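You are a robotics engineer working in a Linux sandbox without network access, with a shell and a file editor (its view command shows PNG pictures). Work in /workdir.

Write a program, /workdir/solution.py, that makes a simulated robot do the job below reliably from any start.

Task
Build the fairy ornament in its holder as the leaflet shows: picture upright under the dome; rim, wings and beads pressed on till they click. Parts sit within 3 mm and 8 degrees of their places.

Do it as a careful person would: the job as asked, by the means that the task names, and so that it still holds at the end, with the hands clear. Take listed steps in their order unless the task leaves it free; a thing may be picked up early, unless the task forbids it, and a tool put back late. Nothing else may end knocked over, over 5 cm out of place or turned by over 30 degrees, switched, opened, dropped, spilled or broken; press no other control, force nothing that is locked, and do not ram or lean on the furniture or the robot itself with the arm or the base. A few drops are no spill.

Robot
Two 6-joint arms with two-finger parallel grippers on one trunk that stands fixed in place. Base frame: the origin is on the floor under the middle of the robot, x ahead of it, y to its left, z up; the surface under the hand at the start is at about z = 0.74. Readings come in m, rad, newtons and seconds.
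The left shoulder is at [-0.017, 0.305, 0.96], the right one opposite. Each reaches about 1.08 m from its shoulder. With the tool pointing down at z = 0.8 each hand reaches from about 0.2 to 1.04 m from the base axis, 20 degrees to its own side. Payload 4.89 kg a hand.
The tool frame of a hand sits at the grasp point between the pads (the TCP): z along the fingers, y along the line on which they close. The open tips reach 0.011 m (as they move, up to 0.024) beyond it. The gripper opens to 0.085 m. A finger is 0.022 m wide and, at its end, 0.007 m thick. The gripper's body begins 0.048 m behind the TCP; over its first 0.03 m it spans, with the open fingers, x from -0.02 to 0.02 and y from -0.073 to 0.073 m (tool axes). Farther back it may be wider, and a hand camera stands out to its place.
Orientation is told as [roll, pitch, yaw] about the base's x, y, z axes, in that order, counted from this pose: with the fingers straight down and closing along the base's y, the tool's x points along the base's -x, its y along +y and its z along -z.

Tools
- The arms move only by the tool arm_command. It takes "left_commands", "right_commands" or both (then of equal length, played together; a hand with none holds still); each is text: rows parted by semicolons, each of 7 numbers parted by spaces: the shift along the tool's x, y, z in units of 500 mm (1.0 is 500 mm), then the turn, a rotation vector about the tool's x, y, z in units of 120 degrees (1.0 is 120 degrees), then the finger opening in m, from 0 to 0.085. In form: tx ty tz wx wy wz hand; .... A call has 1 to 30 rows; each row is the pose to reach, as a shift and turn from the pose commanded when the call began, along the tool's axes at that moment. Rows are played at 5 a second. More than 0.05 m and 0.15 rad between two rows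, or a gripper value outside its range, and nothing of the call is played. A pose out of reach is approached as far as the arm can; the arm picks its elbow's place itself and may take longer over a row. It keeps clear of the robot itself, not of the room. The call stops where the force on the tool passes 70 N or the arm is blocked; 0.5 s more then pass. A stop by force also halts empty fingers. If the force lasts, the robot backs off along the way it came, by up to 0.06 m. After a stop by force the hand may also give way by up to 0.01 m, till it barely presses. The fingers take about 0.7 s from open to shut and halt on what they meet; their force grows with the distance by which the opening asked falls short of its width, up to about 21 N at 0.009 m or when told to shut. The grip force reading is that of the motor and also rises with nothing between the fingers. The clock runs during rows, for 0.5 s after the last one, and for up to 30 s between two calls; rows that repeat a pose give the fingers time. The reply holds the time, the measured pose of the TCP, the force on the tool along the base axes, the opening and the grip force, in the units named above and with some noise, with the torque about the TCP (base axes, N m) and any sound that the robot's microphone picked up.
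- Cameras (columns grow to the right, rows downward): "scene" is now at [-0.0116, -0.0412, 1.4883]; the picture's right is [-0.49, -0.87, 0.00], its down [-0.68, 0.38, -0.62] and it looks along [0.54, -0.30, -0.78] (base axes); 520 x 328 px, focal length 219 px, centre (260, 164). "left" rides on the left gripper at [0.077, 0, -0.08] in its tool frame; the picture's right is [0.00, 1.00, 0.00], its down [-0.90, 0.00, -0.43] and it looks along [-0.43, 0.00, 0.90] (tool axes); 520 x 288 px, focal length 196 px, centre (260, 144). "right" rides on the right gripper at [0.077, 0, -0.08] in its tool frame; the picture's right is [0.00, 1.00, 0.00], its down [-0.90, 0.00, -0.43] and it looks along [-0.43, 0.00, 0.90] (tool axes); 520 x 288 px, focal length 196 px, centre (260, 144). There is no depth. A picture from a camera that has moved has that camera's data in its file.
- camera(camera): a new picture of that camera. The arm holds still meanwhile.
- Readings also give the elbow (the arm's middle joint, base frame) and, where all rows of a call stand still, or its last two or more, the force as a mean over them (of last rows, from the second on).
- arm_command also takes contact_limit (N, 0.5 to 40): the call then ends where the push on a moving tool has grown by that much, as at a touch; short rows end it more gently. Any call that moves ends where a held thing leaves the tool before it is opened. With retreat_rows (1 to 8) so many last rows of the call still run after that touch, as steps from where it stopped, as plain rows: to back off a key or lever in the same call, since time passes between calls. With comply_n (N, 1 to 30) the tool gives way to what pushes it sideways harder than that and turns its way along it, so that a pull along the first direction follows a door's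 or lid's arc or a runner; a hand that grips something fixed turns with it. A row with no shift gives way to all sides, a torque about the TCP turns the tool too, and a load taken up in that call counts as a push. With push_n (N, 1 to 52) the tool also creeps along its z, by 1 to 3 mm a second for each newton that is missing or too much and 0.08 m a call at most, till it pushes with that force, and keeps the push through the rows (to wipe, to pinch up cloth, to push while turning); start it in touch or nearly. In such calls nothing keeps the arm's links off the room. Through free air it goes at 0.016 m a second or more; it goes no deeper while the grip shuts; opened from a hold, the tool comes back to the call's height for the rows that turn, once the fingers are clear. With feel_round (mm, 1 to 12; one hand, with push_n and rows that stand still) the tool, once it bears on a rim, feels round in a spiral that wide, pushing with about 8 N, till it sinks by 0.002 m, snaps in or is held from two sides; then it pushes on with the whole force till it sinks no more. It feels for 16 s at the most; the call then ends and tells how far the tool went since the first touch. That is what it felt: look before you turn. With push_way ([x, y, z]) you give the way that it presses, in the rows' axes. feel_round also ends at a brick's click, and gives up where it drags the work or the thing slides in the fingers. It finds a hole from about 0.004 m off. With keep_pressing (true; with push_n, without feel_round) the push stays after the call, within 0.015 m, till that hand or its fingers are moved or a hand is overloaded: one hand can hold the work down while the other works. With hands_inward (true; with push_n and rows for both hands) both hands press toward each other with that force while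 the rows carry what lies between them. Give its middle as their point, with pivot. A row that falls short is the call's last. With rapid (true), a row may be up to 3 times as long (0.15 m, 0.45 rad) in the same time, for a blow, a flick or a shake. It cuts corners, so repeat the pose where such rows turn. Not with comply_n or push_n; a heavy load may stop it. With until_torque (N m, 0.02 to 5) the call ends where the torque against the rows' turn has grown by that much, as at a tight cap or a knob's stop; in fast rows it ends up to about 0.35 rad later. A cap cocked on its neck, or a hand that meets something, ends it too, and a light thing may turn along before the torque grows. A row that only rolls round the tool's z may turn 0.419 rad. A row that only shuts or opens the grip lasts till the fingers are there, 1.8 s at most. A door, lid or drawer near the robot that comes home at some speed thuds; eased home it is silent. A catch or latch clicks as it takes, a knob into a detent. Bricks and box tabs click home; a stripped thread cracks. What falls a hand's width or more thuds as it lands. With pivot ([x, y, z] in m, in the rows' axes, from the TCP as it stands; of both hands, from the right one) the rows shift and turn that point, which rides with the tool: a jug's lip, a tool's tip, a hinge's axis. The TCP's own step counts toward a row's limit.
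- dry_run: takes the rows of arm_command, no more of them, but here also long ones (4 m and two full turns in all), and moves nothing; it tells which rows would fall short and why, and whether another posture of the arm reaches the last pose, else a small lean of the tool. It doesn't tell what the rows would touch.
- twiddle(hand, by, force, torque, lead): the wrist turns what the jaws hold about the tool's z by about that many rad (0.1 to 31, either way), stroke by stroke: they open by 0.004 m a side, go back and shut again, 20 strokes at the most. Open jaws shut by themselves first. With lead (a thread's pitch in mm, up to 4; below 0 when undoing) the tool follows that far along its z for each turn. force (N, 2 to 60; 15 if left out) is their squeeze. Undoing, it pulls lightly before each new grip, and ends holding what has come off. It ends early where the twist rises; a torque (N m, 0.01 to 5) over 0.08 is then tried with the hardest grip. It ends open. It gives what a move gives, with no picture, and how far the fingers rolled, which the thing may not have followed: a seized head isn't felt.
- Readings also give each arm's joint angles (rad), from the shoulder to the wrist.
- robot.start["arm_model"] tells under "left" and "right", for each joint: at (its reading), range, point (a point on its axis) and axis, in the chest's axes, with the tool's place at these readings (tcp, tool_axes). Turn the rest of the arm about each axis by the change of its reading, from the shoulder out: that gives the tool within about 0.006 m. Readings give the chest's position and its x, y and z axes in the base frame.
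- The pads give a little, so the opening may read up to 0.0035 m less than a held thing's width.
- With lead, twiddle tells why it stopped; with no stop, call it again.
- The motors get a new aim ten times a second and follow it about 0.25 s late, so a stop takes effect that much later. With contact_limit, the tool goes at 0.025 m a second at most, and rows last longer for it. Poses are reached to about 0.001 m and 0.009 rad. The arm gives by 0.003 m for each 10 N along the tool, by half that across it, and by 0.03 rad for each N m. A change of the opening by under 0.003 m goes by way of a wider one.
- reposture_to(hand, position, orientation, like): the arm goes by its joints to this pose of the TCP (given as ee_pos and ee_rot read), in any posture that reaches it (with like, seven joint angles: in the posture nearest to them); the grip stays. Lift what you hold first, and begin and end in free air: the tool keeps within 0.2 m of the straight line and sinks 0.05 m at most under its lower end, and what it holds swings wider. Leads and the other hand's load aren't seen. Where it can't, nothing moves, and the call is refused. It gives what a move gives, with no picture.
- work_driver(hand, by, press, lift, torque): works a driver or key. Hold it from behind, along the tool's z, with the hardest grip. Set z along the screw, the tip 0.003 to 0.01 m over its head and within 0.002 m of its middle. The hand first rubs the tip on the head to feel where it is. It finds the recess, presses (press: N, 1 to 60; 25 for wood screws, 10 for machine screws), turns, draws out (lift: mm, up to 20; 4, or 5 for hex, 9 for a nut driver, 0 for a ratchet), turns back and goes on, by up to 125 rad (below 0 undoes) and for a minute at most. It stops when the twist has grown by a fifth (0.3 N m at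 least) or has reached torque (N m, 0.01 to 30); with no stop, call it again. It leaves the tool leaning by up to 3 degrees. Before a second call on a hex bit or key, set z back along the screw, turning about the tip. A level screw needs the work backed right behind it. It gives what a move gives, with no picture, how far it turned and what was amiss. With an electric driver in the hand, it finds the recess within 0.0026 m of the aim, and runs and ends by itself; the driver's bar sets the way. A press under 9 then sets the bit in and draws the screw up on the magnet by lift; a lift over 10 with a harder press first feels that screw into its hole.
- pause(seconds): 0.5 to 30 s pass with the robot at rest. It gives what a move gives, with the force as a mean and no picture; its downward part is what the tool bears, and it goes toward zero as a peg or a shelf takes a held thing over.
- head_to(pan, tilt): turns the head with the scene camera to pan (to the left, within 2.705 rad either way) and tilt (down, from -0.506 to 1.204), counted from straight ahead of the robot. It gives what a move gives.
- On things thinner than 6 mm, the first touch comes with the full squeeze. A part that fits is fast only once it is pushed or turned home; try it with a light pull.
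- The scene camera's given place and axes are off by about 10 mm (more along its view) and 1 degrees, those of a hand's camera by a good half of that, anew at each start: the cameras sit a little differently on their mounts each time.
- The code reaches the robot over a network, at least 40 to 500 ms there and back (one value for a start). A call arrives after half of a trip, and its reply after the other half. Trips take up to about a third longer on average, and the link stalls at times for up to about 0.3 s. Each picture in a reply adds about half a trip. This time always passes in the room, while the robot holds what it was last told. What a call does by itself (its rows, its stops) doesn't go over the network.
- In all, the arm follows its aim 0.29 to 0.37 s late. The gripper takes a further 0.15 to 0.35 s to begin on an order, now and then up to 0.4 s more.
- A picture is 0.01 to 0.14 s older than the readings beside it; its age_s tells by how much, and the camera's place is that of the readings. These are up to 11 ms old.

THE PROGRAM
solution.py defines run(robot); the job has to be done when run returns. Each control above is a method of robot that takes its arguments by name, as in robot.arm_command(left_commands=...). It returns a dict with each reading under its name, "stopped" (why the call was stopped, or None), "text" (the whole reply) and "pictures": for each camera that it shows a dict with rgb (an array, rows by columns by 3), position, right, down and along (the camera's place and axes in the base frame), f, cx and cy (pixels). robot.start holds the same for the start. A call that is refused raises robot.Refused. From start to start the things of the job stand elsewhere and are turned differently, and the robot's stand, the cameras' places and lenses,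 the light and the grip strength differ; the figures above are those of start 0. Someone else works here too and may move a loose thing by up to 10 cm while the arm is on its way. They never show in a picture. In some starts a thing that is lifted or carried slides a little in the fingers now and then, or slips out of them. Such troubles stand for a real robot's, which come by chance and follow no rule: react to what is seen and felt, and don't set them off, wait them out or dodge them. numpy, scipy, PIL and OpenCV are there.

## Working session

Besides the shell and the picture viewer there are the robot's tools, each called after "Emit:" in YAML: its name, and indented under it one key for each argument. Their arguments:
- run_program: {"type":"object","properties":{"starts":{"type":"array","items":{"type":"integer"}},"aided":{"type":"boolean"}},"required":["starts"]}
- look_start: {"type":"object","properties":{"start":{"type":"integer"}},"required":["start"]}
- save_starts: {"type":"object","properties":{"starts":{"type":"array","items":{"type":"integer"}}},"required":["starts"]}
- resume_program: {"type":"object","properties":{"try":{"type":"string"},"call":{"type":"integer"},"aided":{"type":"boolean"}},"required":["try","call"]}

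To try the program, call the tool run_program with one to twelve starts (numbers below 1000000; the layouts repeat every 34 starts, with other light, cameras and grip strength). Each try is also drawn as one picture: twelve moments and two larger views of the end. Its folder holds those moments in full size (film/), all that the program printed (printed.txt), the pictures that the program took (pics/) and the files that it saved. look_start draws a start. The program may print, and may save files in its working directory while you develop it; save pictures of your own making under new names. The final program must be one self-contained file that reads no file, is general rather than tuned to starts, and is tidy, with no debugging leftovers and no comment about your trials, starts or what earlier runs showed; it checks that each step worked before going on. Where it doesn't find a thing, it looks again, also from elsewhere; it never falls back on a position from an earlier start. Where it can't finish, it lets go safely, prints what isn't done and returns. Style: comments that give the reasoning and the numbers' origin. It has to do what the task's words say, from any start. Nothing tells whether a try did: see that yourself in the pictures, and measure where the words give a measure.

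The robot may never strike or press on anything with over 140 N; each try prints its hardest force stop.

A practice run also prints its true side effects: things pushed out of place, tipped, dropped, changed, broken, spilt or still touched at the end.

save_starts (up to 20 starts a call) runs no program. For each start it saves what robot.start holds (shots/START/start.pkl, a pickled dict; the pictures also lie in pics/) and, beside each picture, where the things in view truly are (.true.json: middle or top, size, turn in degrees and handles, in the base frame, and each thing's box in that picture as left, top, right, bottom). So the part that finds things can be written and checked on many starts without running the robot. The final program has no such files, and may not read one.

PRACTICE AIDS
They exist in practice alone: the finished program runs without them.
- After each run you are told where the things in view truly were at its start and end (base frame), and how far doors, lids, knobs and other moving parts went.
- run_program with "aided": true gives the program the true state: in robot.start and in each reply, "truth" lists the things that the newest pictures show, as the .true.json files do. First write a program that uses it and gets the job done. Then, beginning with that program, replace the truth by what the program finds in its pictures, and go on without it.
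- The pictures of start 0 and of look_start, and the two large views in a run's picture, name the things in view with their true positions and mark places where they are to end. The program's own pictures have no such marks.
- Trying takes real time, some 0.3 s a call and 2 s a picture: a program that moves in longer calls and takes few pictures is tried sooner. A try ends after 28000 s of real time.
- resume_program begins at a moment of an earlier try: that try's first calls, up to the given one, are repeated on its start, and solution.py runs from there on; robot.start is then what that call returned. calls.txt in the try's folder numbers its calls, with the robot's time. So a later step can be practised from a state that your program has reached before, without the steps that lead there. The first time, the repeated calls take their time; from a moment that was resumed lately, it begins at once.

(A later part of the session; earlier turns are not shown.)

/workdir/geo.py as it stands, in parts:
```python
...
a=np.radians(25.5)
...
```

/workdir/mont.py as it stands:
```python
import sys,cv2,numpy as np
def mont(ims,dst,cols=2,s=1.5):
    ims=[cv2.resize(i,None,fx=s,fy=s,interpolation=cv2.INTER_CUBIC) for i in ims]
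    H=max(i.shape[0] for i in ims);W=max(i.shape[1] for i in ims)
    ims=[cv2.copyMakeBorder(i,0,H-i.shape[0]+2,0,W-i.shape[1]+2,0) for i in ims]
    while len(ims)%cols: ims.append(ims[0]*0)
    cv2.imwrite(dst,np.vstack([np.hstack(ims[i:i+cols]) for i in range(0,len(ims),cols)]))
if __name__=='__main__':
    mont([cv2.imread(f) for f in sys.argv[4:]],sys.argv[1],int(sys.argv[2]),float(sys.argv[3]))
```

Emit:
resume_program:
  try: "runs/006_start0"
  call: 78
  aided: true

```text
start 0: the program ran to its end; ended at 459 s after 148 calls; force stops 0; side effects: none; picture: runs/007_start0/film.png
truly, at the start (base frame, m): dusted clay oval middle [0.561, -0.12, 0.761], turned -75.0 degrees; glass dome middle [0.427, -0.208, 0.761], turned -159.0 degrees; brass rim middle [0.426, -0.207, 0.747], turned 57.0 degrees; purple wing middle [0.608, -0.44, 0.746], turned 84.0 degrees; pink wing middle [0.646, -0.167, 0.746], turned -166.0 degrees; green wing middle [0.617, -0.568, 0.746], turned 174.0 degrees; yellow wing middle [0.692, -0.371, 0.746], turned -178.0 degrees; pearl bead middle [0.454, -0.293, 0.747], turned -161.0 degrees; pearl bead middle [0.547, -0.447, 0.747], turned -153.0 degrees; pearl bead middle [0.398, -0.384, 0.747], turned -72.0 degrees; ornament back middle [0.559, -0.32, 0.764], turned -90.0 degrees; drying rest middle [0.559, -0.083, 0.749], turned -87.0 degrees; picket fence middle [0.56, 0.045, 0.757], turned -94.0 degrees; signpost middle [0.634, 0.066, 0.765], turned -100.0 degrees; picket fence middle [0.5, 0.045, 0.757], turned -85.0 degrees; window wall middle [0.572, 0.145, 0.771], turned -84.0 degrees
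truly, at the end (base frame, m): dusted clay oval middle [0.56, -0.321, 0.764], turned -90.0 degrees; glass dome middle [0.56, -0.32, 0.773], turned -90.0 degrees; brass rim middle [0.56, -0.32, 0.768], turned 90.0 degrees; pink wing middle [0.595, -0.254, 0.765], turned -90.0 degrees; green wing middle [0.526, -0.375, 0.767], turned -91.0 degrees; yellow wing middle [0.628, -0.326, 0.769], turned -149.0 degrees; pearl bead middle [0.456, -0.293, 0.747], turned -161.0 degrees; pearl bead middle [0.513, -0.32, 0.768], turned 116.0 degrees; pearl bead middle [0.491, -0.32, 0.768], turned -70.0 degrees; ornament back middle [0.559, -0.32, 0.764], turned -90.0 degrees; picket fence middle [0.5, 0.045, 0.757], turned -85.0 degrees; picket fence middle [0.56, 0.045, 0.757], turned -94.0 degrees; drying rest middle [0.559, -0.083, 0.749], turned -87.0 degrees; window wall middle [0.502, 0.145, 0.771], turned -93.0 degrees; window wall middle [0.572, 0.145, 0.771], turned -84.0 degrees; plain wall middle [0.502, 0.24, 0.771], turned -86.0 degrees
ad shut 356.9 [ 457.8 -293.3  776.1] err [ 3.8 -0.3  7.1] [-0.5  0.  89.9] F [3.72, 1.32, 16.73] w 0.0086 20.9  []
off [-0.00029317  0.          0.03606433]
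   ! 364.1 [499.6 -25.9 990.9] err [-0.4 94.1 60.9] [-178.7  -84.    89.9] F [0.1, -0.6, -0.2] w 0.0853 0.0  []
   ! 366.4 [499.3 -25.8 990. ] err [ -0.7 -25.8  40. ] [-178.   -84.    89.1] F [0.5, -0.3, 0.1] w 0.0853 0.0  []
   servo [-0.2 -0.8  8.8]
   servo [-0.3 -0.7  8.8]
   servo [-0.   0.2  9.1]
touch 380.6 [ 607.6 -319.4  791.8] err [-0.4  0.3 -0.1] [-0.1  0.  -0.1] F [1.1, 0.0, 2.6] w 0.0 12.9  []
   at [ 0.5  0.6 -5.3]
press 383.5 [ 607.4 -319.8  791.7] err [-0.6 -0.1  1.3] [ 0.  -0.1 -0.1] F [0.05, 1.29, 5.23] w 0.0 11.1  []
   at [ 0.3  0.2 -5.4]
press 385.7 [ 607.4 -319.8  791.7] err [-0.6 -0.1  2.8] [-0.1  0.  -0.1] F [-1.2, 0.01, 7.81] w 0.0 11.0  []
   at [ 0.3  0.2 -5.4]
press 388.0 [ 607.4 -319.8  791.7] err [-0.6 -0.1  4.3] [-0.1 -0.1 -0.1] F [-1.69, -0.01, 10.03] w 0.0 10.9  []
   at [ 0.3  0.2 -5.4]
press 390.2 [ 607.4 -319.8  791.6] err [-0.6 -0.1  5.7] [-0.1 -0.1 -0.1] F [-3.52, -0.12, 15.07] w 0.0 11.2  []
   at [ 0.3  0.2 -5.5]
open 392.8 [ 607.4 -319.8  791.8] err [-0.6 -0.1  5.9] [-0.1  0.  -0.1] F [-0.04, -0.12, 0.22] w 0.0218 0.1  []
bead shut 406.7 [ 546.  -446.5  769.1] err [-1.   0.5  0.1] [ 0.1  0.  89.8] F [-0.05, 0.17, 0.07] w 0.0147 21.0  []
off [0.0004962  0.         0.02909794]
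   servo [0.  0.1 9.8]
touch 421.3 [ 513.2 -319.9  789.8] err [0. 0. 0.] [ 0.   0.  -0.2] F [-0.1, -0.3, -0.1] w 0.0147 21.3  ['heard: snap', 'TOUCH']
   at [ 0.1 -0.9 -0.3]
open 424.1 [ 513.2 -319.9  789.8] err [0. 0. 0.] [ 0.   0.  -0.2] F [-0.02, -0.12, -0.03] w 0.0223 0.0  []
bead shut 436.2 [ 397.4 -384.4  768.4] err [-0.6 -0.4 -0.6] [-0.1 -0.2  0.3] F [0.04, -0.01, 0.2] w 0.0145 21.1  []
off [-0.00048878  0.          0.02840133]
   servo [-0.6 -0.2  8.8]
   servo [-0.   0.7  8.8]
   servo [-0.   0.7  8.8]
touch 451.0 [ 490.7 -319.5  794.8] err [0. 0. 0.] [-0.1 -0.1  0.3] F [-0.1, -0.2, -0.7] w 0.0145 20.9  ['TOUCH']
   at [-1.4  0.5  5.4]
feel 454.7 [ 490.7 -319.7  789.2] err [0. 0. 0.] [-0.1 -0.2  0.3] F [-1.78, -0.8, 4.71] w 0.0145 21.1  ['the right tool went since the first touch: [-0.0006, -0.0002, -0.0048]', 'heard: snap', 'stopped in row 3 (right hand): it sank and bears again, or is held from two sides; the commanded pose is now the measured one']
   at [-1.4  0.3 -0.2]
open 456.7 [ 490.6 -319.7  789.2] err [-0.1  0.   0. ] [-0.1 -0.2  0.3] F [0.08, -0.16, 0.23] w 0.022 0.2  []
```

```bash
cd /workdir; d=$(ls -d runs/* | tail -1); echo $d; cut -c1-400 $d/printed.txt
```

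```text
runs/007_start0
pink shut 164.3 [ 619.3 -158.5  768.4] err [ 0.5 -1.4 -0.1] [ 1.000e-01  0.000e+00 -1.361e+02] F [-0.02, 0.1, 0.09] w 0.0152 21.2  []
off [0.00061102 0.         0.02839723]
   ! 173.0 [498.9 -15.8 997. ] err [ -1.1 104.2  67. ] [-179.9  -84.9   90.7] F [0.1, 0.1, 0.1] w 0.0853 0.1  []
   ! 175.3 [498.8 -15.7 995.4] err [ -1.2 -15.7  45.4] [-180.   -84.9   90.8] F [0.0, 0.5, 0.0] w 0.0853 0.0  []
   servo [ 0.1 -0.2  9.2]
touch 185.5 [ 578.9 -278.1  791.9] err [0. 0. 0.] [  0.    0.3 -60.4] F [0.8, -0.5, 0.2] w 0.0148 20.8  ['TOUCH']
   at [ 0.4 -0.1  2.5]
press 188.5 [ 578.7 -278.5  791.9] err [-0.2 -0.4  1.5] [  0.    0.3 -60.3] F [0.39, 1.34, 2.9] w 0.0148 20.8  []
   at [ 0.2 -0.5  2.5]
press 190.7 [ 578.7 -278.4  791.6] err [-0.2 -0.3  2.7] [ -0.1   0.2 -60.4] F [-0.26, 0.31, 4.78] w 0.0148 20.7  []
   at [ 0.2 -0.4  2.2]
press 192.8 [ 578.7 -278.2  791.4] err [-0.2 -0.1  4. ] [ -0.2   0.1 -60.4] F [-1.46, 0.96, 9.98] w 0.0148 20.5  []
   at [ 0.2 -0.2  2. ]
press 195.0 [ 578.8 -278.2  791.4] err [-0.1 -0.1  5.5] [ -0.3   0.1 -60.5] F [-2.25, 0.98, 12.44] w 0.0148 20.7  []
   at [ 0.3 -0.2  2. ]
open 197.6 [ 579.2 -277.5  791.5] err [0.3 0.6 5.6] [ -0.3   0.2 -60.5] F [1.22, 2.14, 0.63] w 0.0221 0.0  []
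purple shut 210.4 [ 623.  -466.   768.9] err [ 0.3 -0.2  0.4] [  0.1   0.  -95.5] F [0.03, -0.07, 0.21] w 0.0162 20.6  []
off [0.00017026 0.         0.02889967]
   ! 216.8 [ 600.1 -411.1  830.5] err [ 20.4 -48.8   0.5] [-1.000e-01  1.000e-01  1.714e+02] F [0.4, -0.1, -0.3] w 0.0162 20.7  ['right hand out of reach, approached as far as the arm can: row 13 (row 13: joint 6 at its end (1 is at the shoulder); short by 0.007 m and 0.175 rad)']
   ! 218.5 [ 595.  -401.6  823.2] err [ 15.3 -39.3  21.3] [ -0.6   0.3 172. ] F [0.2, 0.3, -0.5] w 0.0162 20.7  ['right hand out of reach, approached as far as the arm can: row 2 (row 2: joint 6 at its end (1 is at the shoulder); short by 0.016 m and 0.017 rad)']
   ! 219.9 [ 590.6 -394.4  816.7] err [ 10.9 -32.1  17.8] [ -0.6   0.3 172.5] F [-0.1, -0.5, 0.0] w 0.0162 21.3  ['right hand out of reach, approached as far as the arm can: row 1 (row 1: joint 6 at its end (1 is at the shoulder); short by 0.013 m and 0.017 rad)']
   servo [ 10.9 -32.1  26.8]
   ! 221.3 [ 587.6 -387.5  812.2] err [  7.9 -25.2  13.3] [ -1.    0.3 173. ] F [-0.4, 0.9, 0.2] w 0.0162 21.2  ['right hand out of reach, approached as far as the arm can: row 1 (row 1: joint 6 at its end (1 is at the shoulder); short by 0.03 m and 0.017 rad)']
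   servo [  7.9 -25.2  22.3]
   ! 222.7 [ 584.8 -380.8  808.4] err [  5.1 -18.5   9.5] [ -1.4   0.4 173.5] F [-0.4, -0.1, -0.6] w 0.0162 20.9  ['right hand out of reach, approached as far as the arm can: row 1 (row 1: joint 6 at its end (1 is at the shoulder); short by 0.021 m and 0.017 rad)']
   servo [  5.1 -18.5  18.5]
touch 227.7 [ 584.4 -380.5  794. ] err [-0.4  0.3 -0.4] [ -1.4   0.4 173.5] F [-0.2, 0.1, -0.3] w 0.0162 20.9  []
   at [  4.7 -18.2   4.1]
feel 237.7 [ 583.6 -380.   786. ] err [0. 0. 0.] [ -1.2  -0.3 173.8] F [-0.27, -1.46, 7.22] w 0.0162 21.0  ['the right tool went since the first touch: [-0.0012, 0.0017, -0.0052]', 'stopped in row 3 (right hand): it sank and bears again, or is held from two sides; the commanded pose is now the measured one']
   at [  3.9 -17.7  -3.9]
press 239.8 [ 583.1 -380.   786. ] err [-0.5  0.   1.5] [ -1.3  -0.4 173.8] F [-0.89, -0.57, 4.58] w 0.0162 21.4  []
   at [  3.4 -17.7  -3.9]
press 242.0 [ 583.2 -380.1  785.9] err [-0.4 -0.1  2.9] [ -1.3  -0.4 173.8] F [-1.48, -0.21, 7.85] w 0.0162 20.7  []
   at [  3.5 -17.8  -4. ]
press 244.3 [ 583.3 -380.1  785.9] err [-0.3 -0.1  4.4] [ -1.3  -0.4 173.8] F [-2.0, -0.38, 10.35] w 0.0162 20.6  []
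   at [  3.6 -17.8  -4. ]
press 246.4 [ 583.5 -380.2  785.8] err [-0.1 -0.2  5.8] [ -1.2  -0.4 173.8] F [-4.74, -2.5, 15.43] w 0.0162 20.7  []
   at [  3.8 -17.9  -4.1]
open 248.8 [ 583.6 -380.6  785.6] err [ 0.  -0.6  5.6] [ -1.2  -0.5 173.8] F [-0.54, -2.03, 0.34] w 0.0217 0.1  []
   ! 254.7 [ 583.1 -380.4  829.9] err [-93.9   3.5  -0.1] [ -1.2  -0.5 173.8] F [0.6, -0.3, -0.1] w 0.0299 0.0  ['right hand out of reach, approached as far as the arm can: row 1 (row 1: joint 6 at its end (1 is at the shoulder); short by 0.004 m and 0.14 rad)']
   ! 257.1 [ 669.6 -385.8  781.3] err [-7.4 -1.9  2.8] [ -1.8  -0.5 174.3] F [-0.1, 0.7, 0.4] w 0.0299 0.0  ['right hand out of reach, approached as far as the arm can: row 6 (row 6: joint 6 at its end (1 is at the shoulder); short by 0.01 m and 0.017 rad)']
yellow shut 261.9 [ 675.6 -384.7  769.9] err [-1.4 -0.8  1.4] [ -1.7  -0.5 174.8] F [0.01, 0.0, 0.34] w 0.0158 20.2  []
off [0.00159093 0.         0.0299011 ]
   ! 266.1 [ 675.1 -385.5  830.7] err [ 136.3 -108.5    0.7] [ -1.8  -0.5 174.8] F [0.4, 0.0, -0.2] w 0.0158 20.8  ['right hand out of reach, approached as far as the arm can: row 1 (row 1: joint 6 at its end (1 is at the shoulder); short by 0.016 m and 0.14 rad)']
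   ! 267.7 [ 660.4 -374.4  828.1] err [121.6 -97.4  25.2] [ -2.2  -0.3 175.3] F [-0.3, 0.6, -0.6] w 0.0158 21.4  ['right hand out of reach, approached as far as the arm can: row 2 (row 2: joint 6 at its end (1 is at the shoulder); short by 0.021 m and 0.017 rad)']
   ! 269.2 [ 645.8 -364.2  824. ] err [107.  -87.2  24.1] [ -2.7  -0.5 175.8] F [-0.1, -0.2, -0.4] w 0.0158 20.6  ['right hand out of reach, approached as far as the arm can: row 1 (row 1: joint 6 at its end (1 is at the shoulder); short by 0.02 m and 0.017 rad)']
   servo [107.  -87.2  33.1]
   ! 270.6 [ 626.4 -351.8  821. ] err [ 87.6 -74.8  21.1] [ -2.9  -0.2 176.6] F [-0.1, -0.3, -0.1] w 0.0158 21.1  ['right hand out of reach, approached as far as the arm can: row 1 (row 1: joint 6 at its end (1 is at the shoulder); short by 0.013 m and 0.017 rad)']
   servo [ 87.6 -74.8  30.1]
   ! 272.0 [ 612.  -342.3  818.1] err [ 73.2 -65.3  18.2] [ -3.4  -0.2 177.2] F [-0.7, 0.1, -0.8] w 0.0158 20.5  ['right hand out of reach, approached as far as the arm can: row 1 (row 1: joint 6 at its end (1 is at the shoulder); short by 0.02 m and 0.017 rad)']
   servo [ 73.2 -65.3  27.2]
touch 276.9 [ 611.6 -340.9  802. ] err [-0.4  1.4 -2.1] [ -3.4  -0.3 177.7] F [-0.7, 0.8, -0.8] w 0.0158 20.6  []
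   at [ 72.8 -63.9  11.1]
   ! 296.0 [ 611.7 -339.8  789.1] err [ -0.3   2.5 -15. ] [ -3.5  -0.6 179.6] F [-1.71, -1.8, 7.51] w 0.0148 20.8  ['right hand out of reach, approached as far as the arm can: row 3 (row 3: joint 6 at its end (1 is at the shoulder); short by 0.0 m and 0.0 rad)', 'the right tool went since the first touch: [0.0013, 0.0009, -0.0026]']
feel 296.0 [ 611.7 -339.8  789.1] err [0. 0. 0.] [ -3.5  -0.6 179.6] F [-1.71, -1.8, 7.51] w 0.0148 20.8  ['right hand out of reach, approached as far as the arm can: row 3 (row 3: joint 6 at its end (1 is at the shoulder); short by 0.0 m and 0.0 rad)', 'the right tool went since the first touch: [0.0013, 0.0009, -0.0026]']
   at [ 72.9 -62.8  -1.8]
press 298.1 [ 613.  -339.3  789.3] err [1.3 0.5 1.7] [ -3.3  -0.2 178.4] F [-5.95, -1.24, 11.53] w 0.0148 20.7  []
   at [ 74.2 -62.3  -1.6]
press 300.3 [ 613.4 -339.7  788.8] err [1.7 0.1 2.7] [-3.500e+00  1.000e-01  1.784e+02] F [-4.3, -1.01, 14.32] w 0.0152 21.0  []
   at [ 74.6 -62.7  -2.1]
press 302.5 [ 613.9 -340.1  788.5] err [ 2.2 -0.3  3.9] [ -3.6   0.2 178.4] F [-5.31, -1.41, 18.87] w 0.0152 20.8  []
   at [ 75.1 -63.1  -2.4]
press 304.6 [ 614.  -340.2  788.4] err [ 2.3 -0.4  5.3] [ -3.6   0.4 178.4] F [-3.86, -2.8, 21.16] w 0.0152 21.2  []
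   at [ 75.2 -63.2  -2.5]
open 307.7 [ 614.2 -340.6  789.3] err [ 2.5 -0.8  6.2] [ -3.6   0.4 178.3] F [-0.01, -0.8, 1.32] w 0.0221 0.1  []
green shut 323.4 [ 627.4 -582.8  767.5] err [-3.4 -0.8 -1. ] [-0.3 -0.3 -7.4] F [-0.11, 0.18, 0.12] w 0.0157 21.1  []
off [-0.0031313  0.         0.0275095]
   servo [ 0.2  0.1 10.1]
touch 336.4 [ 539.7 -360.1  795.3] err [0. 0. 0.] [-0.6  0.2 88.7] F [-0.1, -0.7, 1.4] w 0.0157 20.8  ['TOUCH']
   at [0.9 0.9 6.8]
feel 342.7 [ 539.3 -362.9  788.4] err [0. 0. 0.] [ 0.   0.  88.8] F [-1.14, -0.12, 6.68] w 0.0157 20.9  ['the right tool went since the first touch: [-0.0001, -0.0032, -0.0066]', 'heard: snap', 'stopped in row 3 (right hand): it sank and bears again, or is held from two sides; the commanded pose is now the measured one']
   at [ 0.5 -1.9 -0.1]
open 344.9 [ 539.3 -363.   788.4] err [ 0.  -0.1  0. ] [ 0.   0.  88.8] F [0.19, -0.05, 0.11] w 0.0219 0.0  []
bead shut 356.9 [ 457.8 -293.3  776.1] err [ 3.8 -0.3  7.1] [-0.5  0.  89.9] F [3.72, 1.32, 16.73] w 0.0086 20.9  []
off [-0.00029317  0.          0.03606433]
   ! 364.1 [499.6 -25.9 990.9] err [-0.4 94.1 60.9] [-178.7  -84.    89.9] F [0.1, -0.6, -0.2] w 0.0853 0.0  []
   ! 366.4 [499.3 -25.8 990. ] err [ -0.7 -25.8  40. ] [-178.   -84.    89.1] F [0.5, -0.3, 0.1] w 0.0853 0.0  []
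   servo [-0.2 -0.8  8.8]
   servo [-0.3 -0.7  8.8]
   servo [-0.   0.2  9.1]
touch 380.6 [ 607.6 -319.4  791.8] err [-0.4  0.3 -0.1] [-0.1  0.  -0.1] F [1.1, 0.0, 2.6] w 0.0 12.9  []
   at [ 0.5  0.6 -5.3]
press 383.5 [ 607.4 -319.8  791.7] err [-0.6 -0.1  1.3] [ 0.  -0.1 -0.1] F [0.05, 1.29, 5.23] w 0.0 11.1  []
   at [ 0.3  0.2 -5.4]
press 385.7 [ 607.4 -319.8  791.7] err [-0.6 -0.1  2.8] [-0.1  0.  -0.1] F [-1.2, 0.01, 7.81] w 0.0 11.0  []
   at [ 0.3  0.2 -5.4]
press 388.0 [ 607.4 -319.8  791.7] err [-0.6 -0.1  4.3] [-0.1 -0.1 -0.1] F [-1.69, -0.01, 10.03] w 0.0 10.9  []
   at [ 0.3  0.2 -5.4]
press 390.2 [ 607.4 -319.8  791.6] err [-0.6 -0.1  5.7] [-0.1 -0.1 -0.1] F [-3.52, -0.12, 15.07] w 0.0 11.2  []
   at [ 0.3  0.2 -5.5]
open 392.8 [ 607.4 -319.8  791.8] err [-0.6 -0.1  5.9] [-0.1  0.  -0.1] F [-0.04, -0.12, 0.22] w 0.0218 0.1  []
bead shut 406.7 [ 546.  -446.5  769.1] err [-1.   0.5  0.1] [ 0.1  0.  89.8] F [-0.05, 0.17, 0.07] w 0.0147 21.0  []
off [0.0004962  0.         0.02909794]
   servo [0.  0.1 9.8]
touch 421.3 [ 513.2 -319.9  789.8] err [0. 0. 0.] [ 0.   0.  -0.2] F [-0.1, -0.3, -0.1] w 0.0147 21.3  ['heard: snap', 'TOUCH']
   at [ 0.1 -0.9 -0.3]
open 424.1 [ 513.2 -319.9  789.8] err [0. 0. 0.] [ 0.   0.  -0.2] F [-0.02, -0.12, -0.03] w 0.0223 0.0  []
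bead shut 436.2 [ 397.4 -384.4  768.4] err [-0.6 -0.4 -0.6] [-0.1 -0.2  0.3] F [0.04, -0.01, 0.2] w 0.0145 21.1  []
off [-0.00048878  0.          0.02840133]
   servo [-0.6 -0.2  8.8]
   servo [-0.   0.7  8.8]
   servo [-0.   0.7  8.8]
touch 451.0 [ 490.7 -319.5  794.8] err [0. 0. 0.] [-0.1 -0.1  0.3] F [-0.1, -0.2, -0.7] w 0.0145 20.9  ['TOUCH']
   at [-1.4  0.5  5.4]
feel 454.7 [ 490.7 -319.7  789.2] err [0. 0. 0.] [-0.1 -0.2  0.3] F [-1.78, -0.8, 4.71] w 0.0145 21.1  ['the right tool went since the first touch: [-0.0006, -0.0002, -0.0048]', 'heard: snap', 'stopped in row 3 (right hand): it sank and bears again, or is held from two sides; the commanded pose is now the measured one']
   at [-1.4  0.3 -0.2]
open 456.7 [ 490.6 -319.7  789.2] err [-0.1  0.   0. ] [-0.1 -0.2  0.3] F [0.08, -0.16, 0.23] w 0.022 0.2  []
```

```bash
cd /workdir; python3 - <<'E'
from geo import *
from mont import mont
L=pickle.load(open('runs/007_start0/log.pkl','rb'))
print([(i,q['tag']) for i,q in enumerate(L)])
for i in (0,2,3,4): print([t for t in L[i]['truth'] if t['name']=='pink wing'])
print([t for t in L[-1]['truth'] if 'wing' in t['name']])
mont([L[i]['rgb'][::-1,::-1,::-1][30:230,140:380] for i in (0,1,2,3,4,13,14,15,16,18,22,23,24,27,29)],'v/a.png',5,1.5)
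E
```

```text
[(0, 'pink shut'), (1, 'pink under'), (2, 'pink over'), (3, 'pink touch'), (4, 'pink done'), (5, 'purple shut'), (6, 'purple over'), (7, 'purple touch'), (8, 'purple done'), (9, 'yellow shut'), (10, 'yellow over'), (11, 'yellow touch'), (12, 'yellow done'), (13, 'green shut'), (14, 'green over'), (15, 'green touch'), (16, 'green done'), (17, 'bead shut'), (18, 'bead under'), (19, 'bead over'), (20, 'bead touch'), (21, 'bead done'), (22, 'bead shut'), (23, 'bead over'), (24, 'bead touch'), (25, 'bead done'), (26, 'bead shut'), (27, 'bead over'), (28, 'bead touch'), (29, 'bead done')]
[{'name': 'pink wing', 'centre': [0.647, -0.168, 0.746], 'size': [0.063, 0.049, 0.012], 'yaw': -165.0, 'tilt': 0, 'foot_top_z': [0.74, 0.752]}]
[{'name': 'pink wing', 'centre': [0.594, -0.253, 0.776], 'size': [0.063, 0.049, 0.012], 'yaw': -89.0, 'tilt': 0, 'foot_top_z': [0.77, 0.783]}]
[{'name': 'pink wing', 'centre': [0.593, -0.253, 0.769], 'size': [0.063, 0.049, 0.012], 'yaw': -86.0, 'tilt': 2, 'foot_top_z': [0.762, 0.777]}]
[{'name': 'pink wing', 'centre': [0.593, -0.256, 0.77], 'size': [0.063, 0.049, 0.012], 'yaw': -90.0, 'tilt': 7, 'foot_top_z': [0.759, 0.78]}]
[{'name': 'purple wing', 'centre': [0.609, -0.366, 0.764], 'size': [0.063, 0.049, 0.012], 'yaw': -6.0, 'tilt': 0, 'foot_top_z': [0.758, 0.77]}, {'name': 'pink wing', 'centre': [0.595, -0.254, 0.765], 'size': [0.063, 0.049, 0.012], 'yaw': -90.0, 'tilt': 8, 'foot_top_z': [0.753, 0.776]}, {'name': 'green wing', 'centre': [0.526, -0.375, 0.767], 'size': [0.046, 0.041, 0.012], 'yaw': -91.0, 'tilt': 0, 'foot_top_z': [0.761, 0.773]}, {'name': 'yellow wing', 'centre': [0.628, -0.326, 0.769], 'size': [0.046, 0.041, 0.012], 'yaw': -149.0, 'tilt': 21, 'foot_top_z': [0.754, 0.784]}]
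```

View /workdir/v/a.png

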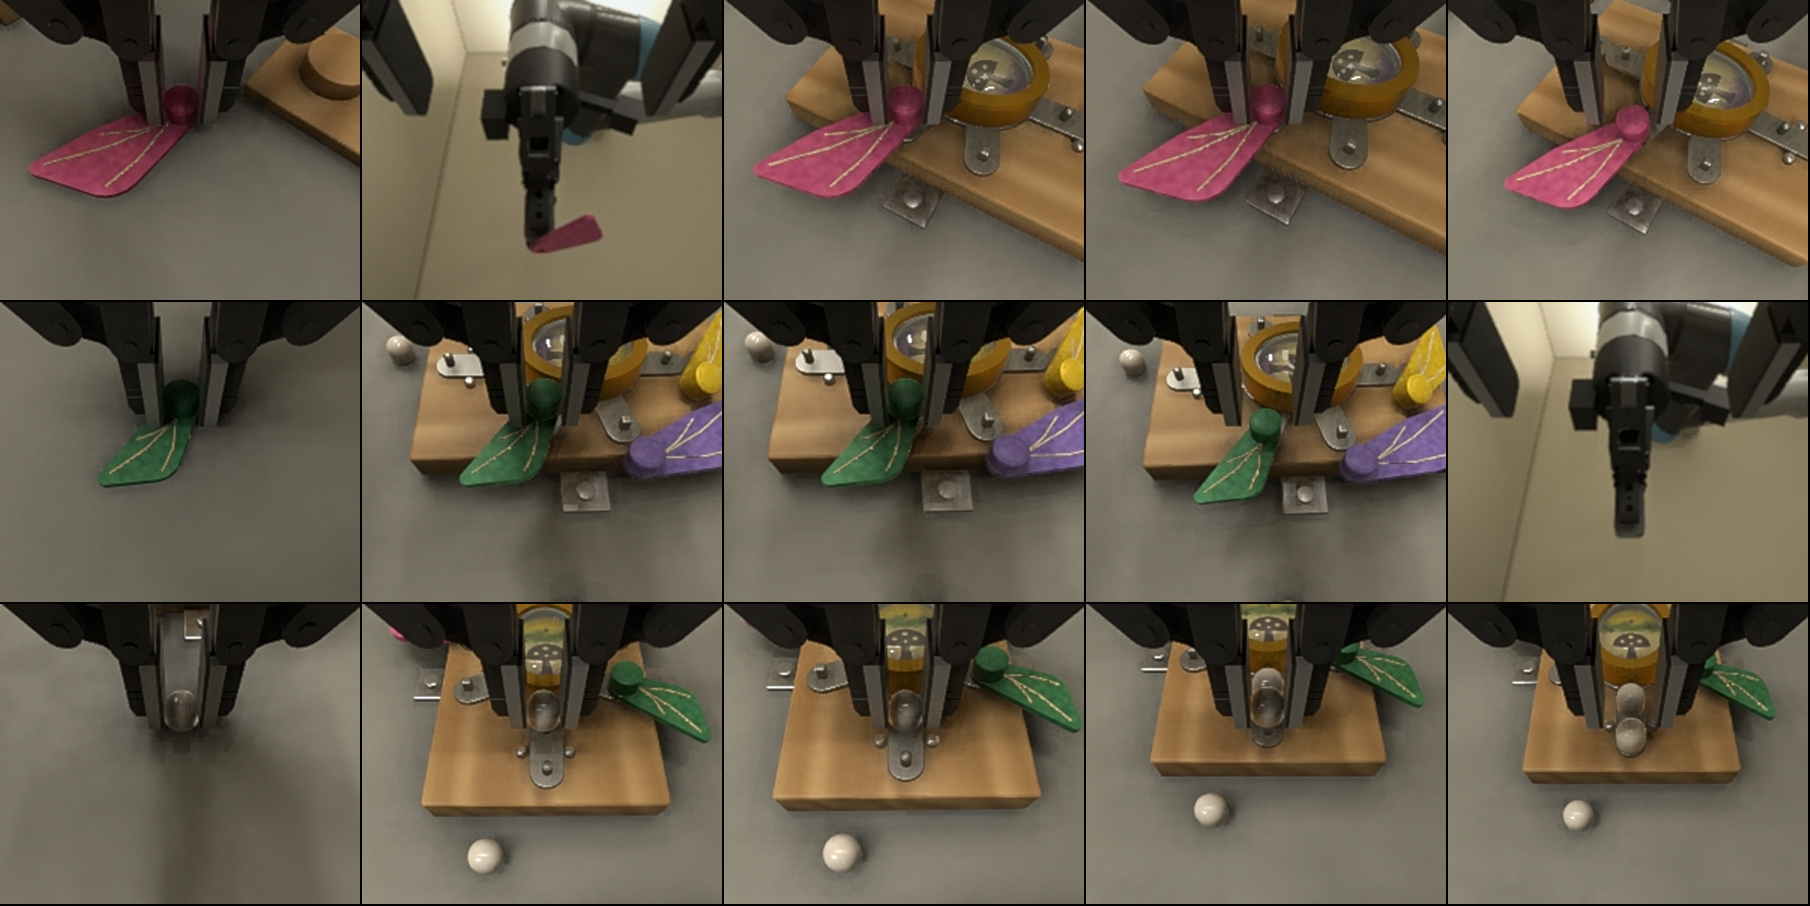

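```bash
cd /workdir; python3 - <<'E'
import pickle,json,numpy as np,cv2
from scipy import ndimage as ndi
np.set_printoptions(suppress=True,precision=2,linewidth=170)
S={}
for s in range(34):
    st=pickle.load(open(f'shots/{s}/start.pkl','rb'))
    q=st['pictures']['right']; im=q['rgb'].astype(np.float32)
    T=json.load(open(f'shots/{s}/pics/000_right.true.json'))['things']
    reg=im[60:170,100:420].reshape(-1,3); ch=np.median(reg/reg.mean(1,keepdims=True),0); br=np.median(reg.mean(1))
    w=im/ch/br
    noise=np.std((w-ndi.gaussian_filter(w,(1.5,1.5,0)))[70:90,60:120],axis=(0,1))
    if s<12: print(s,q['f'],ch,br.round(),noise*100)
    for t in T:
        if 'box' not in t: continue
        l,tp,r,b=t['box']; p=w[tp:b,l:r].reshape(-1,3)
        if len(p)<30: continue
        m=p.mean(1); a=(p[:,0]-p[:,1])/m; bb=((p[:,0]+p[:,1])/2-p[:,2])/m*1.155
        sat=np.hypot(a,bb)*(m>.45); k=sat>np.percentile(sat,75)
        if t['name']=='pearl bead': k=m>np.percentile(m,75)
        if k.sum()<3: continue
        S.setdefault(t['name'],[]).append([np.degrees(np.arctan2(np.median(bb[k]),np.median(a[k]))),np.median(sat[k]),np.median(m[k]),*np.median(p[k],0)])
for n,v in S.items():
    v=np.array(v); print(n,len(v),'hue',np.percentile(v[:,0],[3,50,97]),'sat',np.percentile(v[:,1],[3,50,97]),'br',np.percentile(v[:,2],[3,50,97]),np.median(v[:,3:],0))
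E
```

```text
0 196.0 [1.08 1.03 0.89] 108.0 [0.62 0.66 0.75]
1 196.0 [1.06 1.02 0.92] 110.0 [0.62 0.64 0.69]
2 196.0 [1.09 1.03 0.89] 117.0 [0.54 0.57 0.67]
3 196.0 [1.03 1.03 0.94] 117.0 [0.61 0.61 0.67]
4 196.0 [1.1  1.03 0.86] 111.0 [0.59 0.63 0.74]
5 196.0 [1.03 1.04 0.93] 117.0 [0.63 0.65 0.7 ]
6 196.0 [1.07 1.03 0.9 ] 102.0 [0.6  0.64 0.72]
7 196.0 [1.12 1.04 0.84] 99.0 [0.64 0.71 0.86]
8 196.0 [1.12 1.02 0.86] 112.0 [0.59 0.64 0.8 ]
9 196.0 [1.12 1.04 0.84] 92.0 [0.68 0.74 0.91]
10 196.0 [1.1  1.04 0.86] 122.0 [2.9  2.99 3.31]
11 196.0 [1.09 1.02 0.89] 136.0 [0.53 0.55 0.63]
dusted clay oval 31 hue [72.97 80.53 83.21] sat [0.59 0.91 1.02] br [0.75 0.84 0.98] [1.08 1.01 0.37]
glass dome 25 hue [-166.1  -151.7    73.27] sat [0.04 0.06 0.21] br [0.8  1.03 1.17] [1.   1.04 1.04]
brass rim 27 hue [67.89 70.27 72.23] sat [0.68 0.9  1.06] br [0.53 0.67 0.94] [0.92 0.72 0.35]
purple wing 34 hue [-77.69 -75.91 -74.44] sat [0.49 0.54 0.57] br [0.82 1.   1.23] [0.92 0.79 1.3 ]
pink wing 30 hue [-0.24  3.47  5.68] sat [0.61 0.68 0.73] br [0.94 1.06 1.18] [1.44 0.7  1.03]
green wing 33 hue [149.06 168.49 172.57] sat [0.45 0.52 0.58] br [0.64 0.75 0.93] [0.58 0.97 0.71]
yellow wing 34 hue [77.98 79.13 79.83] sat [0.9  1.   1.07] br [0.94 1.1  1.27] [1.52 1.31 0.46]
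pearl bead 82 hue [-107.64  -55.49   28.44] sat [0.02 0.03 0.13] br [1.45 1.71 2.7 ] [1.71 1.69 1.73]
ornament back 10 hue [62.55 63.52 64.17] sat [0.51 0.56 0.58] br [0.94 1.05 1.12] [1.34 1.06 0.74]
drying rest 26 hue [62.66 64.   65.58] sat [0.53 0.62 0.66] br [0.76 0.92 1.3 ] [1.19 0.95 0.58]
picket fence 53 hue [-13.58  68.04  72.51] sat [0.07 0.09 0.18] br [0.7  0.85 1.73] [0.88 0.85 0.81]
signpost 14 hue [51.09 76.06 77.81] sat [0.27 0.95 1.06] br [0.75 1.02 1.27] [1.33 1.13 0.48]
window wall 35 hue [69.95 72.68 74.92] sat [0.29 0.33 0.35] br [0.58 0.71 1.44] [0.82 0.74 0.58]
plain wall 6 hue [62.9  64.43 66.38] sat [0.09 0.55 0.61] br [0.5  0.59 0.69] [0.69 0.6  0.41]<stdin>:17: RuntimeWarning: invalid value encountered in divide
```

```bash
cd /workdir && ls -la && cat lib2.py && cat geo.py
```

```text
total 84
drwxr-xr-x  7 agent agent 4096 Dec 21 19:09 .
drwxr-xr-x 22 root  root  4096 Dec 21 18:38 ..
-rw-r--r--  1 agent agent 1609 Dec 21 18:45 base_lib.py
-rw-r--r--  1 agent agent  224 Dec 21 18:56 c0.npy
-rw-r--r--  1 agent agent  384 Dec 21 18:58 c1.npy
-rw-r--r--  1 agent agent 1546 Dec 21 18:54 cal1.py
-rw-r--r--  1 agent agent 3027 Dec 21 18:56 cal2.py
-rw-r--r--  1 agent agent 3676 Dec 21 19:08 fitshape.py
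-rw-r--r--  1 agent agent 2514 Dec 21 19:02 geo.py
-rw-r--r--  1 agent agent 2501 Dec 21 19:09 lib2.py
-rw-r--r--  1 agent agent  546 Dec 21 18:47 mont.py
drwxr-xr-x  2 agent agent 4096 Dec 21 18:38 pics
drwxr-xr-x  7 agent agent 4096 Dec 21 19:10 runs
drwxr-xr-x 36 agent agent 4096 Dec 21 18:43 shots
-rw-r--r--  1 agent agent 5071 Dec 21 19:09 solution.py
drwxr-xr-x  3 agent agent 4096 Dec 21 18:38 start0
-rw-r--r--  1 agent agent  332 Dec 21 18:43 up.py
drwxr-xr-x  2 agent agent 4096 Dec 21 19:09 v
-rw-r--r--  1 agent agent  320 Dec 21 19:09 wing_p.npy
-rw-r--r--  1 agent agent  320 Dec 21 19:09 wing_y.npy
import numpy as np, cv2, pickle
from scipy.spatial.transform import Rotation as Rot
R0=np.diag([-1.,1.,-1.])
def rpy(r): return Rot.from_euler('xyz',r).as_matrix()@R0
def pose(yaw=0,pitch=0,roll=0): return Rot.from_euler('xyz',[roll,pitch,yaw],degrees=True).as_matrix()@R0
def tip(w): return .011+np.sqrt(.0571**2-(w/2-.0049)**2)-.043-.0005
KEYS=None
class Bot:
    def __init__(s,robot):
        s.r=robot; s.last=robot.start; s.open={h:min(.085,s.last[h+'_gripper_width']) for h in('left','right')}; s.log=[]
        s.cmd={h:s.P(h) for h in('left','right')}
    def P(s,h): return np.array(s.last[h+'_ee_pos']),rpy(s.last[h+'_ee_rot'])
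    def show(s,t='',h='right'):
        o=s.last
        ex=[l for l in o['text'].split('\n') if not l.startswith(('t:','left','right_','chest','head','right joints'))]
        print(t,o['t'],(np.array(o[h+'_ee_pos'])*1000).round(1),'err',((s.P(h)[0]-s.cmd[h][0])*1000).round(1),np.degrees(o[h+'_ee_rot']).round(1),'F',o.get(h+'_mean force',o[h+'_wrist_force']),'w',o[h+'_gripper_width'],o[h+'_grip_force'],(o['stopped'] or '')[:0],[e[:230] if 'changed by as' not in e else 'TOUCH' for e in ex])
    def go(s,h,p,R=None,w=None,step=.04,hold=0,**kw):
        p0,Ra=s.cmd[h]; p=np.array(p,float)
        if R is None: R=Ra
        if w is None: w=s.open[h]
        d=Ra.T@(p-p0); v=Rot.from_matrix(Ra.T@R).as_rotvec()
        n=max(1,int(np.ceil(max(np.linalg.norm(d)/step,np.linalg.norm(v)/.14))))
        if n+hold>30:
            s.go(h,(p+p0)/2,Ra@Rot.from_rotvec(v/2).as_matrix(),w,step,**kw)
            return s.go(h,p,R,w,step,hold,**kw) if not s.last['stopped'] else s.last
        rows=[list(d*k/n/.5)+list(v*k/n/np.radians(120))+[w] for k in list(range(1,n+1))+[n]*hold]
        t='; '.join(' '.join('%.6f'%x for x in r) for r in rows)
        s.last=s.r.arm_command(**{h+'_commands':t},**kw); s.open[h]=w
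        s.cmd[h]=(p,R)
        if s.last['stopped'] or 'short' in s.last['text'] or 'push_n' in kw:
            if 'short' in s.last['text']: s.show('   !',h)
            s.cmd[h]=s.P(h)
        return s.last
    def rel(s,h,d,**kw): return s.go(h,s.cmd[h][0]+d,**kw)
    def grip(s,h,w,hold=2): return s.go(h,s.cmd[h][0],None,w,hold=hold)
    def pic(s,c,tag=''):
        o=s.r.camera(camera=c); q=dict(o['pictures'][c]); q['tag']=tag; q['truth']=o.get('truth'); q['cam']=c
        q['read']={k:v for k,v in s.last.items() if k not in('pictures','text')}
        s.log.append(q); return q
    def save(s): pickle.dump(s.log,open('log.pkl','wb'))
import numpy as np,cv2,pickle
from scipy.spatial.transform import Rotation as Rot
from scipy.optimize import least_squares
from scipy import ndimage as ndi
from base_lib import rpy
a=np.radians(25.5)
RC=np.array([[0,1,0],[-np.cos(a),0,-np.sin(a)],[-np.sin(a),0,np.cos(a)]]).T
TC=np.array([.077,0,-.08])
import os
USECAM=int(os.environ.get('UC',1))
def cam(q,c,h='right'):
    r=q['read'];R=rpy(r[h+'_ee_rot']);p=np.array(r[h+'_ee_pos'])
    if USECAM: R=np.array([q['right'],q['down'],q['along']]).T@RC.T; p=q['position']-R@TC
    return p+R@(TC+c[:3]),R@RC@Rot.from_rotvec(c[3:6]).as_matrix()
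def proj(q,c,X):
    p,R=cam(q,c,q.get('cam','right')); Y=(X-p)@R
    f=q['f']*(1+(c[6] if len(c)>6 else 0)); u=Y[...,:2]/Y[...,2:]
    if len(c)>7: u=u*(1+c[7]*(u**2).sum(-1,keepdims=True))
    return u*f+[q['cx']-.5,q['cy']-.5]+(c[8:10] if len(c)>9 else 0)
def ortho(q,c,cx,cy,z,half=(.1,.1),res=.0002):
    xs=cx-np.arange(-half[0],half[0],res); ys=cy-np.arange(-half[1],half[1],res)
    X=np.stack(np.broadcast_arrays(xs[:,None],ys[None,:],z),-1)
    u=proj(q,c,X).astype(np.float32)
    return cv2.remap(q['rgb'],u[...,0],u[...,1],cv2.INTER_CUBIC)
def grid(o,cx,cy,half,res,step=.01):
    o=o[...,::-1].copy()
    for k in np.arange(-20,21):
        r=int(round((half[0]-k*step)/res)); c=int(round((half[1]-k*step)/res))
        if 0<=r<o.shape[0]: o[r,::4]=(255,255,0); cv2.putText(o,str(int(round(k*step*1000))),(0,r),0,.4,(0,0,255),1)
        if 0<=c<o.shape[1]: o[::4,c]=(255,255,0); cv2.putText(o,str(int(round(k*step*1000))),(c,10),0,.4,(0,0,255),1)
    return o
def edges(F,u,n,r):
    # strongest fall of F along n within r px
    s=np.arange(-r-1.5,r+1.51,.25)
    P=u[:,None]+n[:,None]*s[None,:,None]
    v=ndi.map_coordinates(F,[P[...,1],P[...,0]],order=1,cval=np.nan)
    g=ndi.gaussian_filter1d(v,2.4,axis=1,order=1,mode='nearest')*-4
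    g=np.nan_to_num(g[:,5:-5],nan=-1); s=s[5:-5]
    k=np.clip(g.argmax(1),1,len(s)-2); i=np.arange(len(k))
    a,b,c=g[i,k-1],g[i,k],g[i,k+1]
    d=s[k]+.25*np.clip((a-c)/(2*(a-2*b+c)-1e-9),-1,1)
    return d,np.where(np.isnan(v).any(1),0,b)
def ortho2(q,c,cx,cy,z,ang,half,res):
    # picture with local +x up, +y left; local frame turned by ang
    xs=-np.arange(-half[0],half[0],res); ys=-np.arange(-half[1],half[1],res)
    a,b=np.broadcast_arrays(xs[:,None],ys[None,:])
    X=np.stack([cx+a*np.cos(ang)-b*np.sin(ang),cy+a*np.sin(ang)+b*np.cos(ang),a*0+z],-1)
    u=proj(q,c,X).astype(np.float32)
    return cv2.remap(q['rgb'],u[...,0],u[...,1],cv2.INTER_CUBIC)
```

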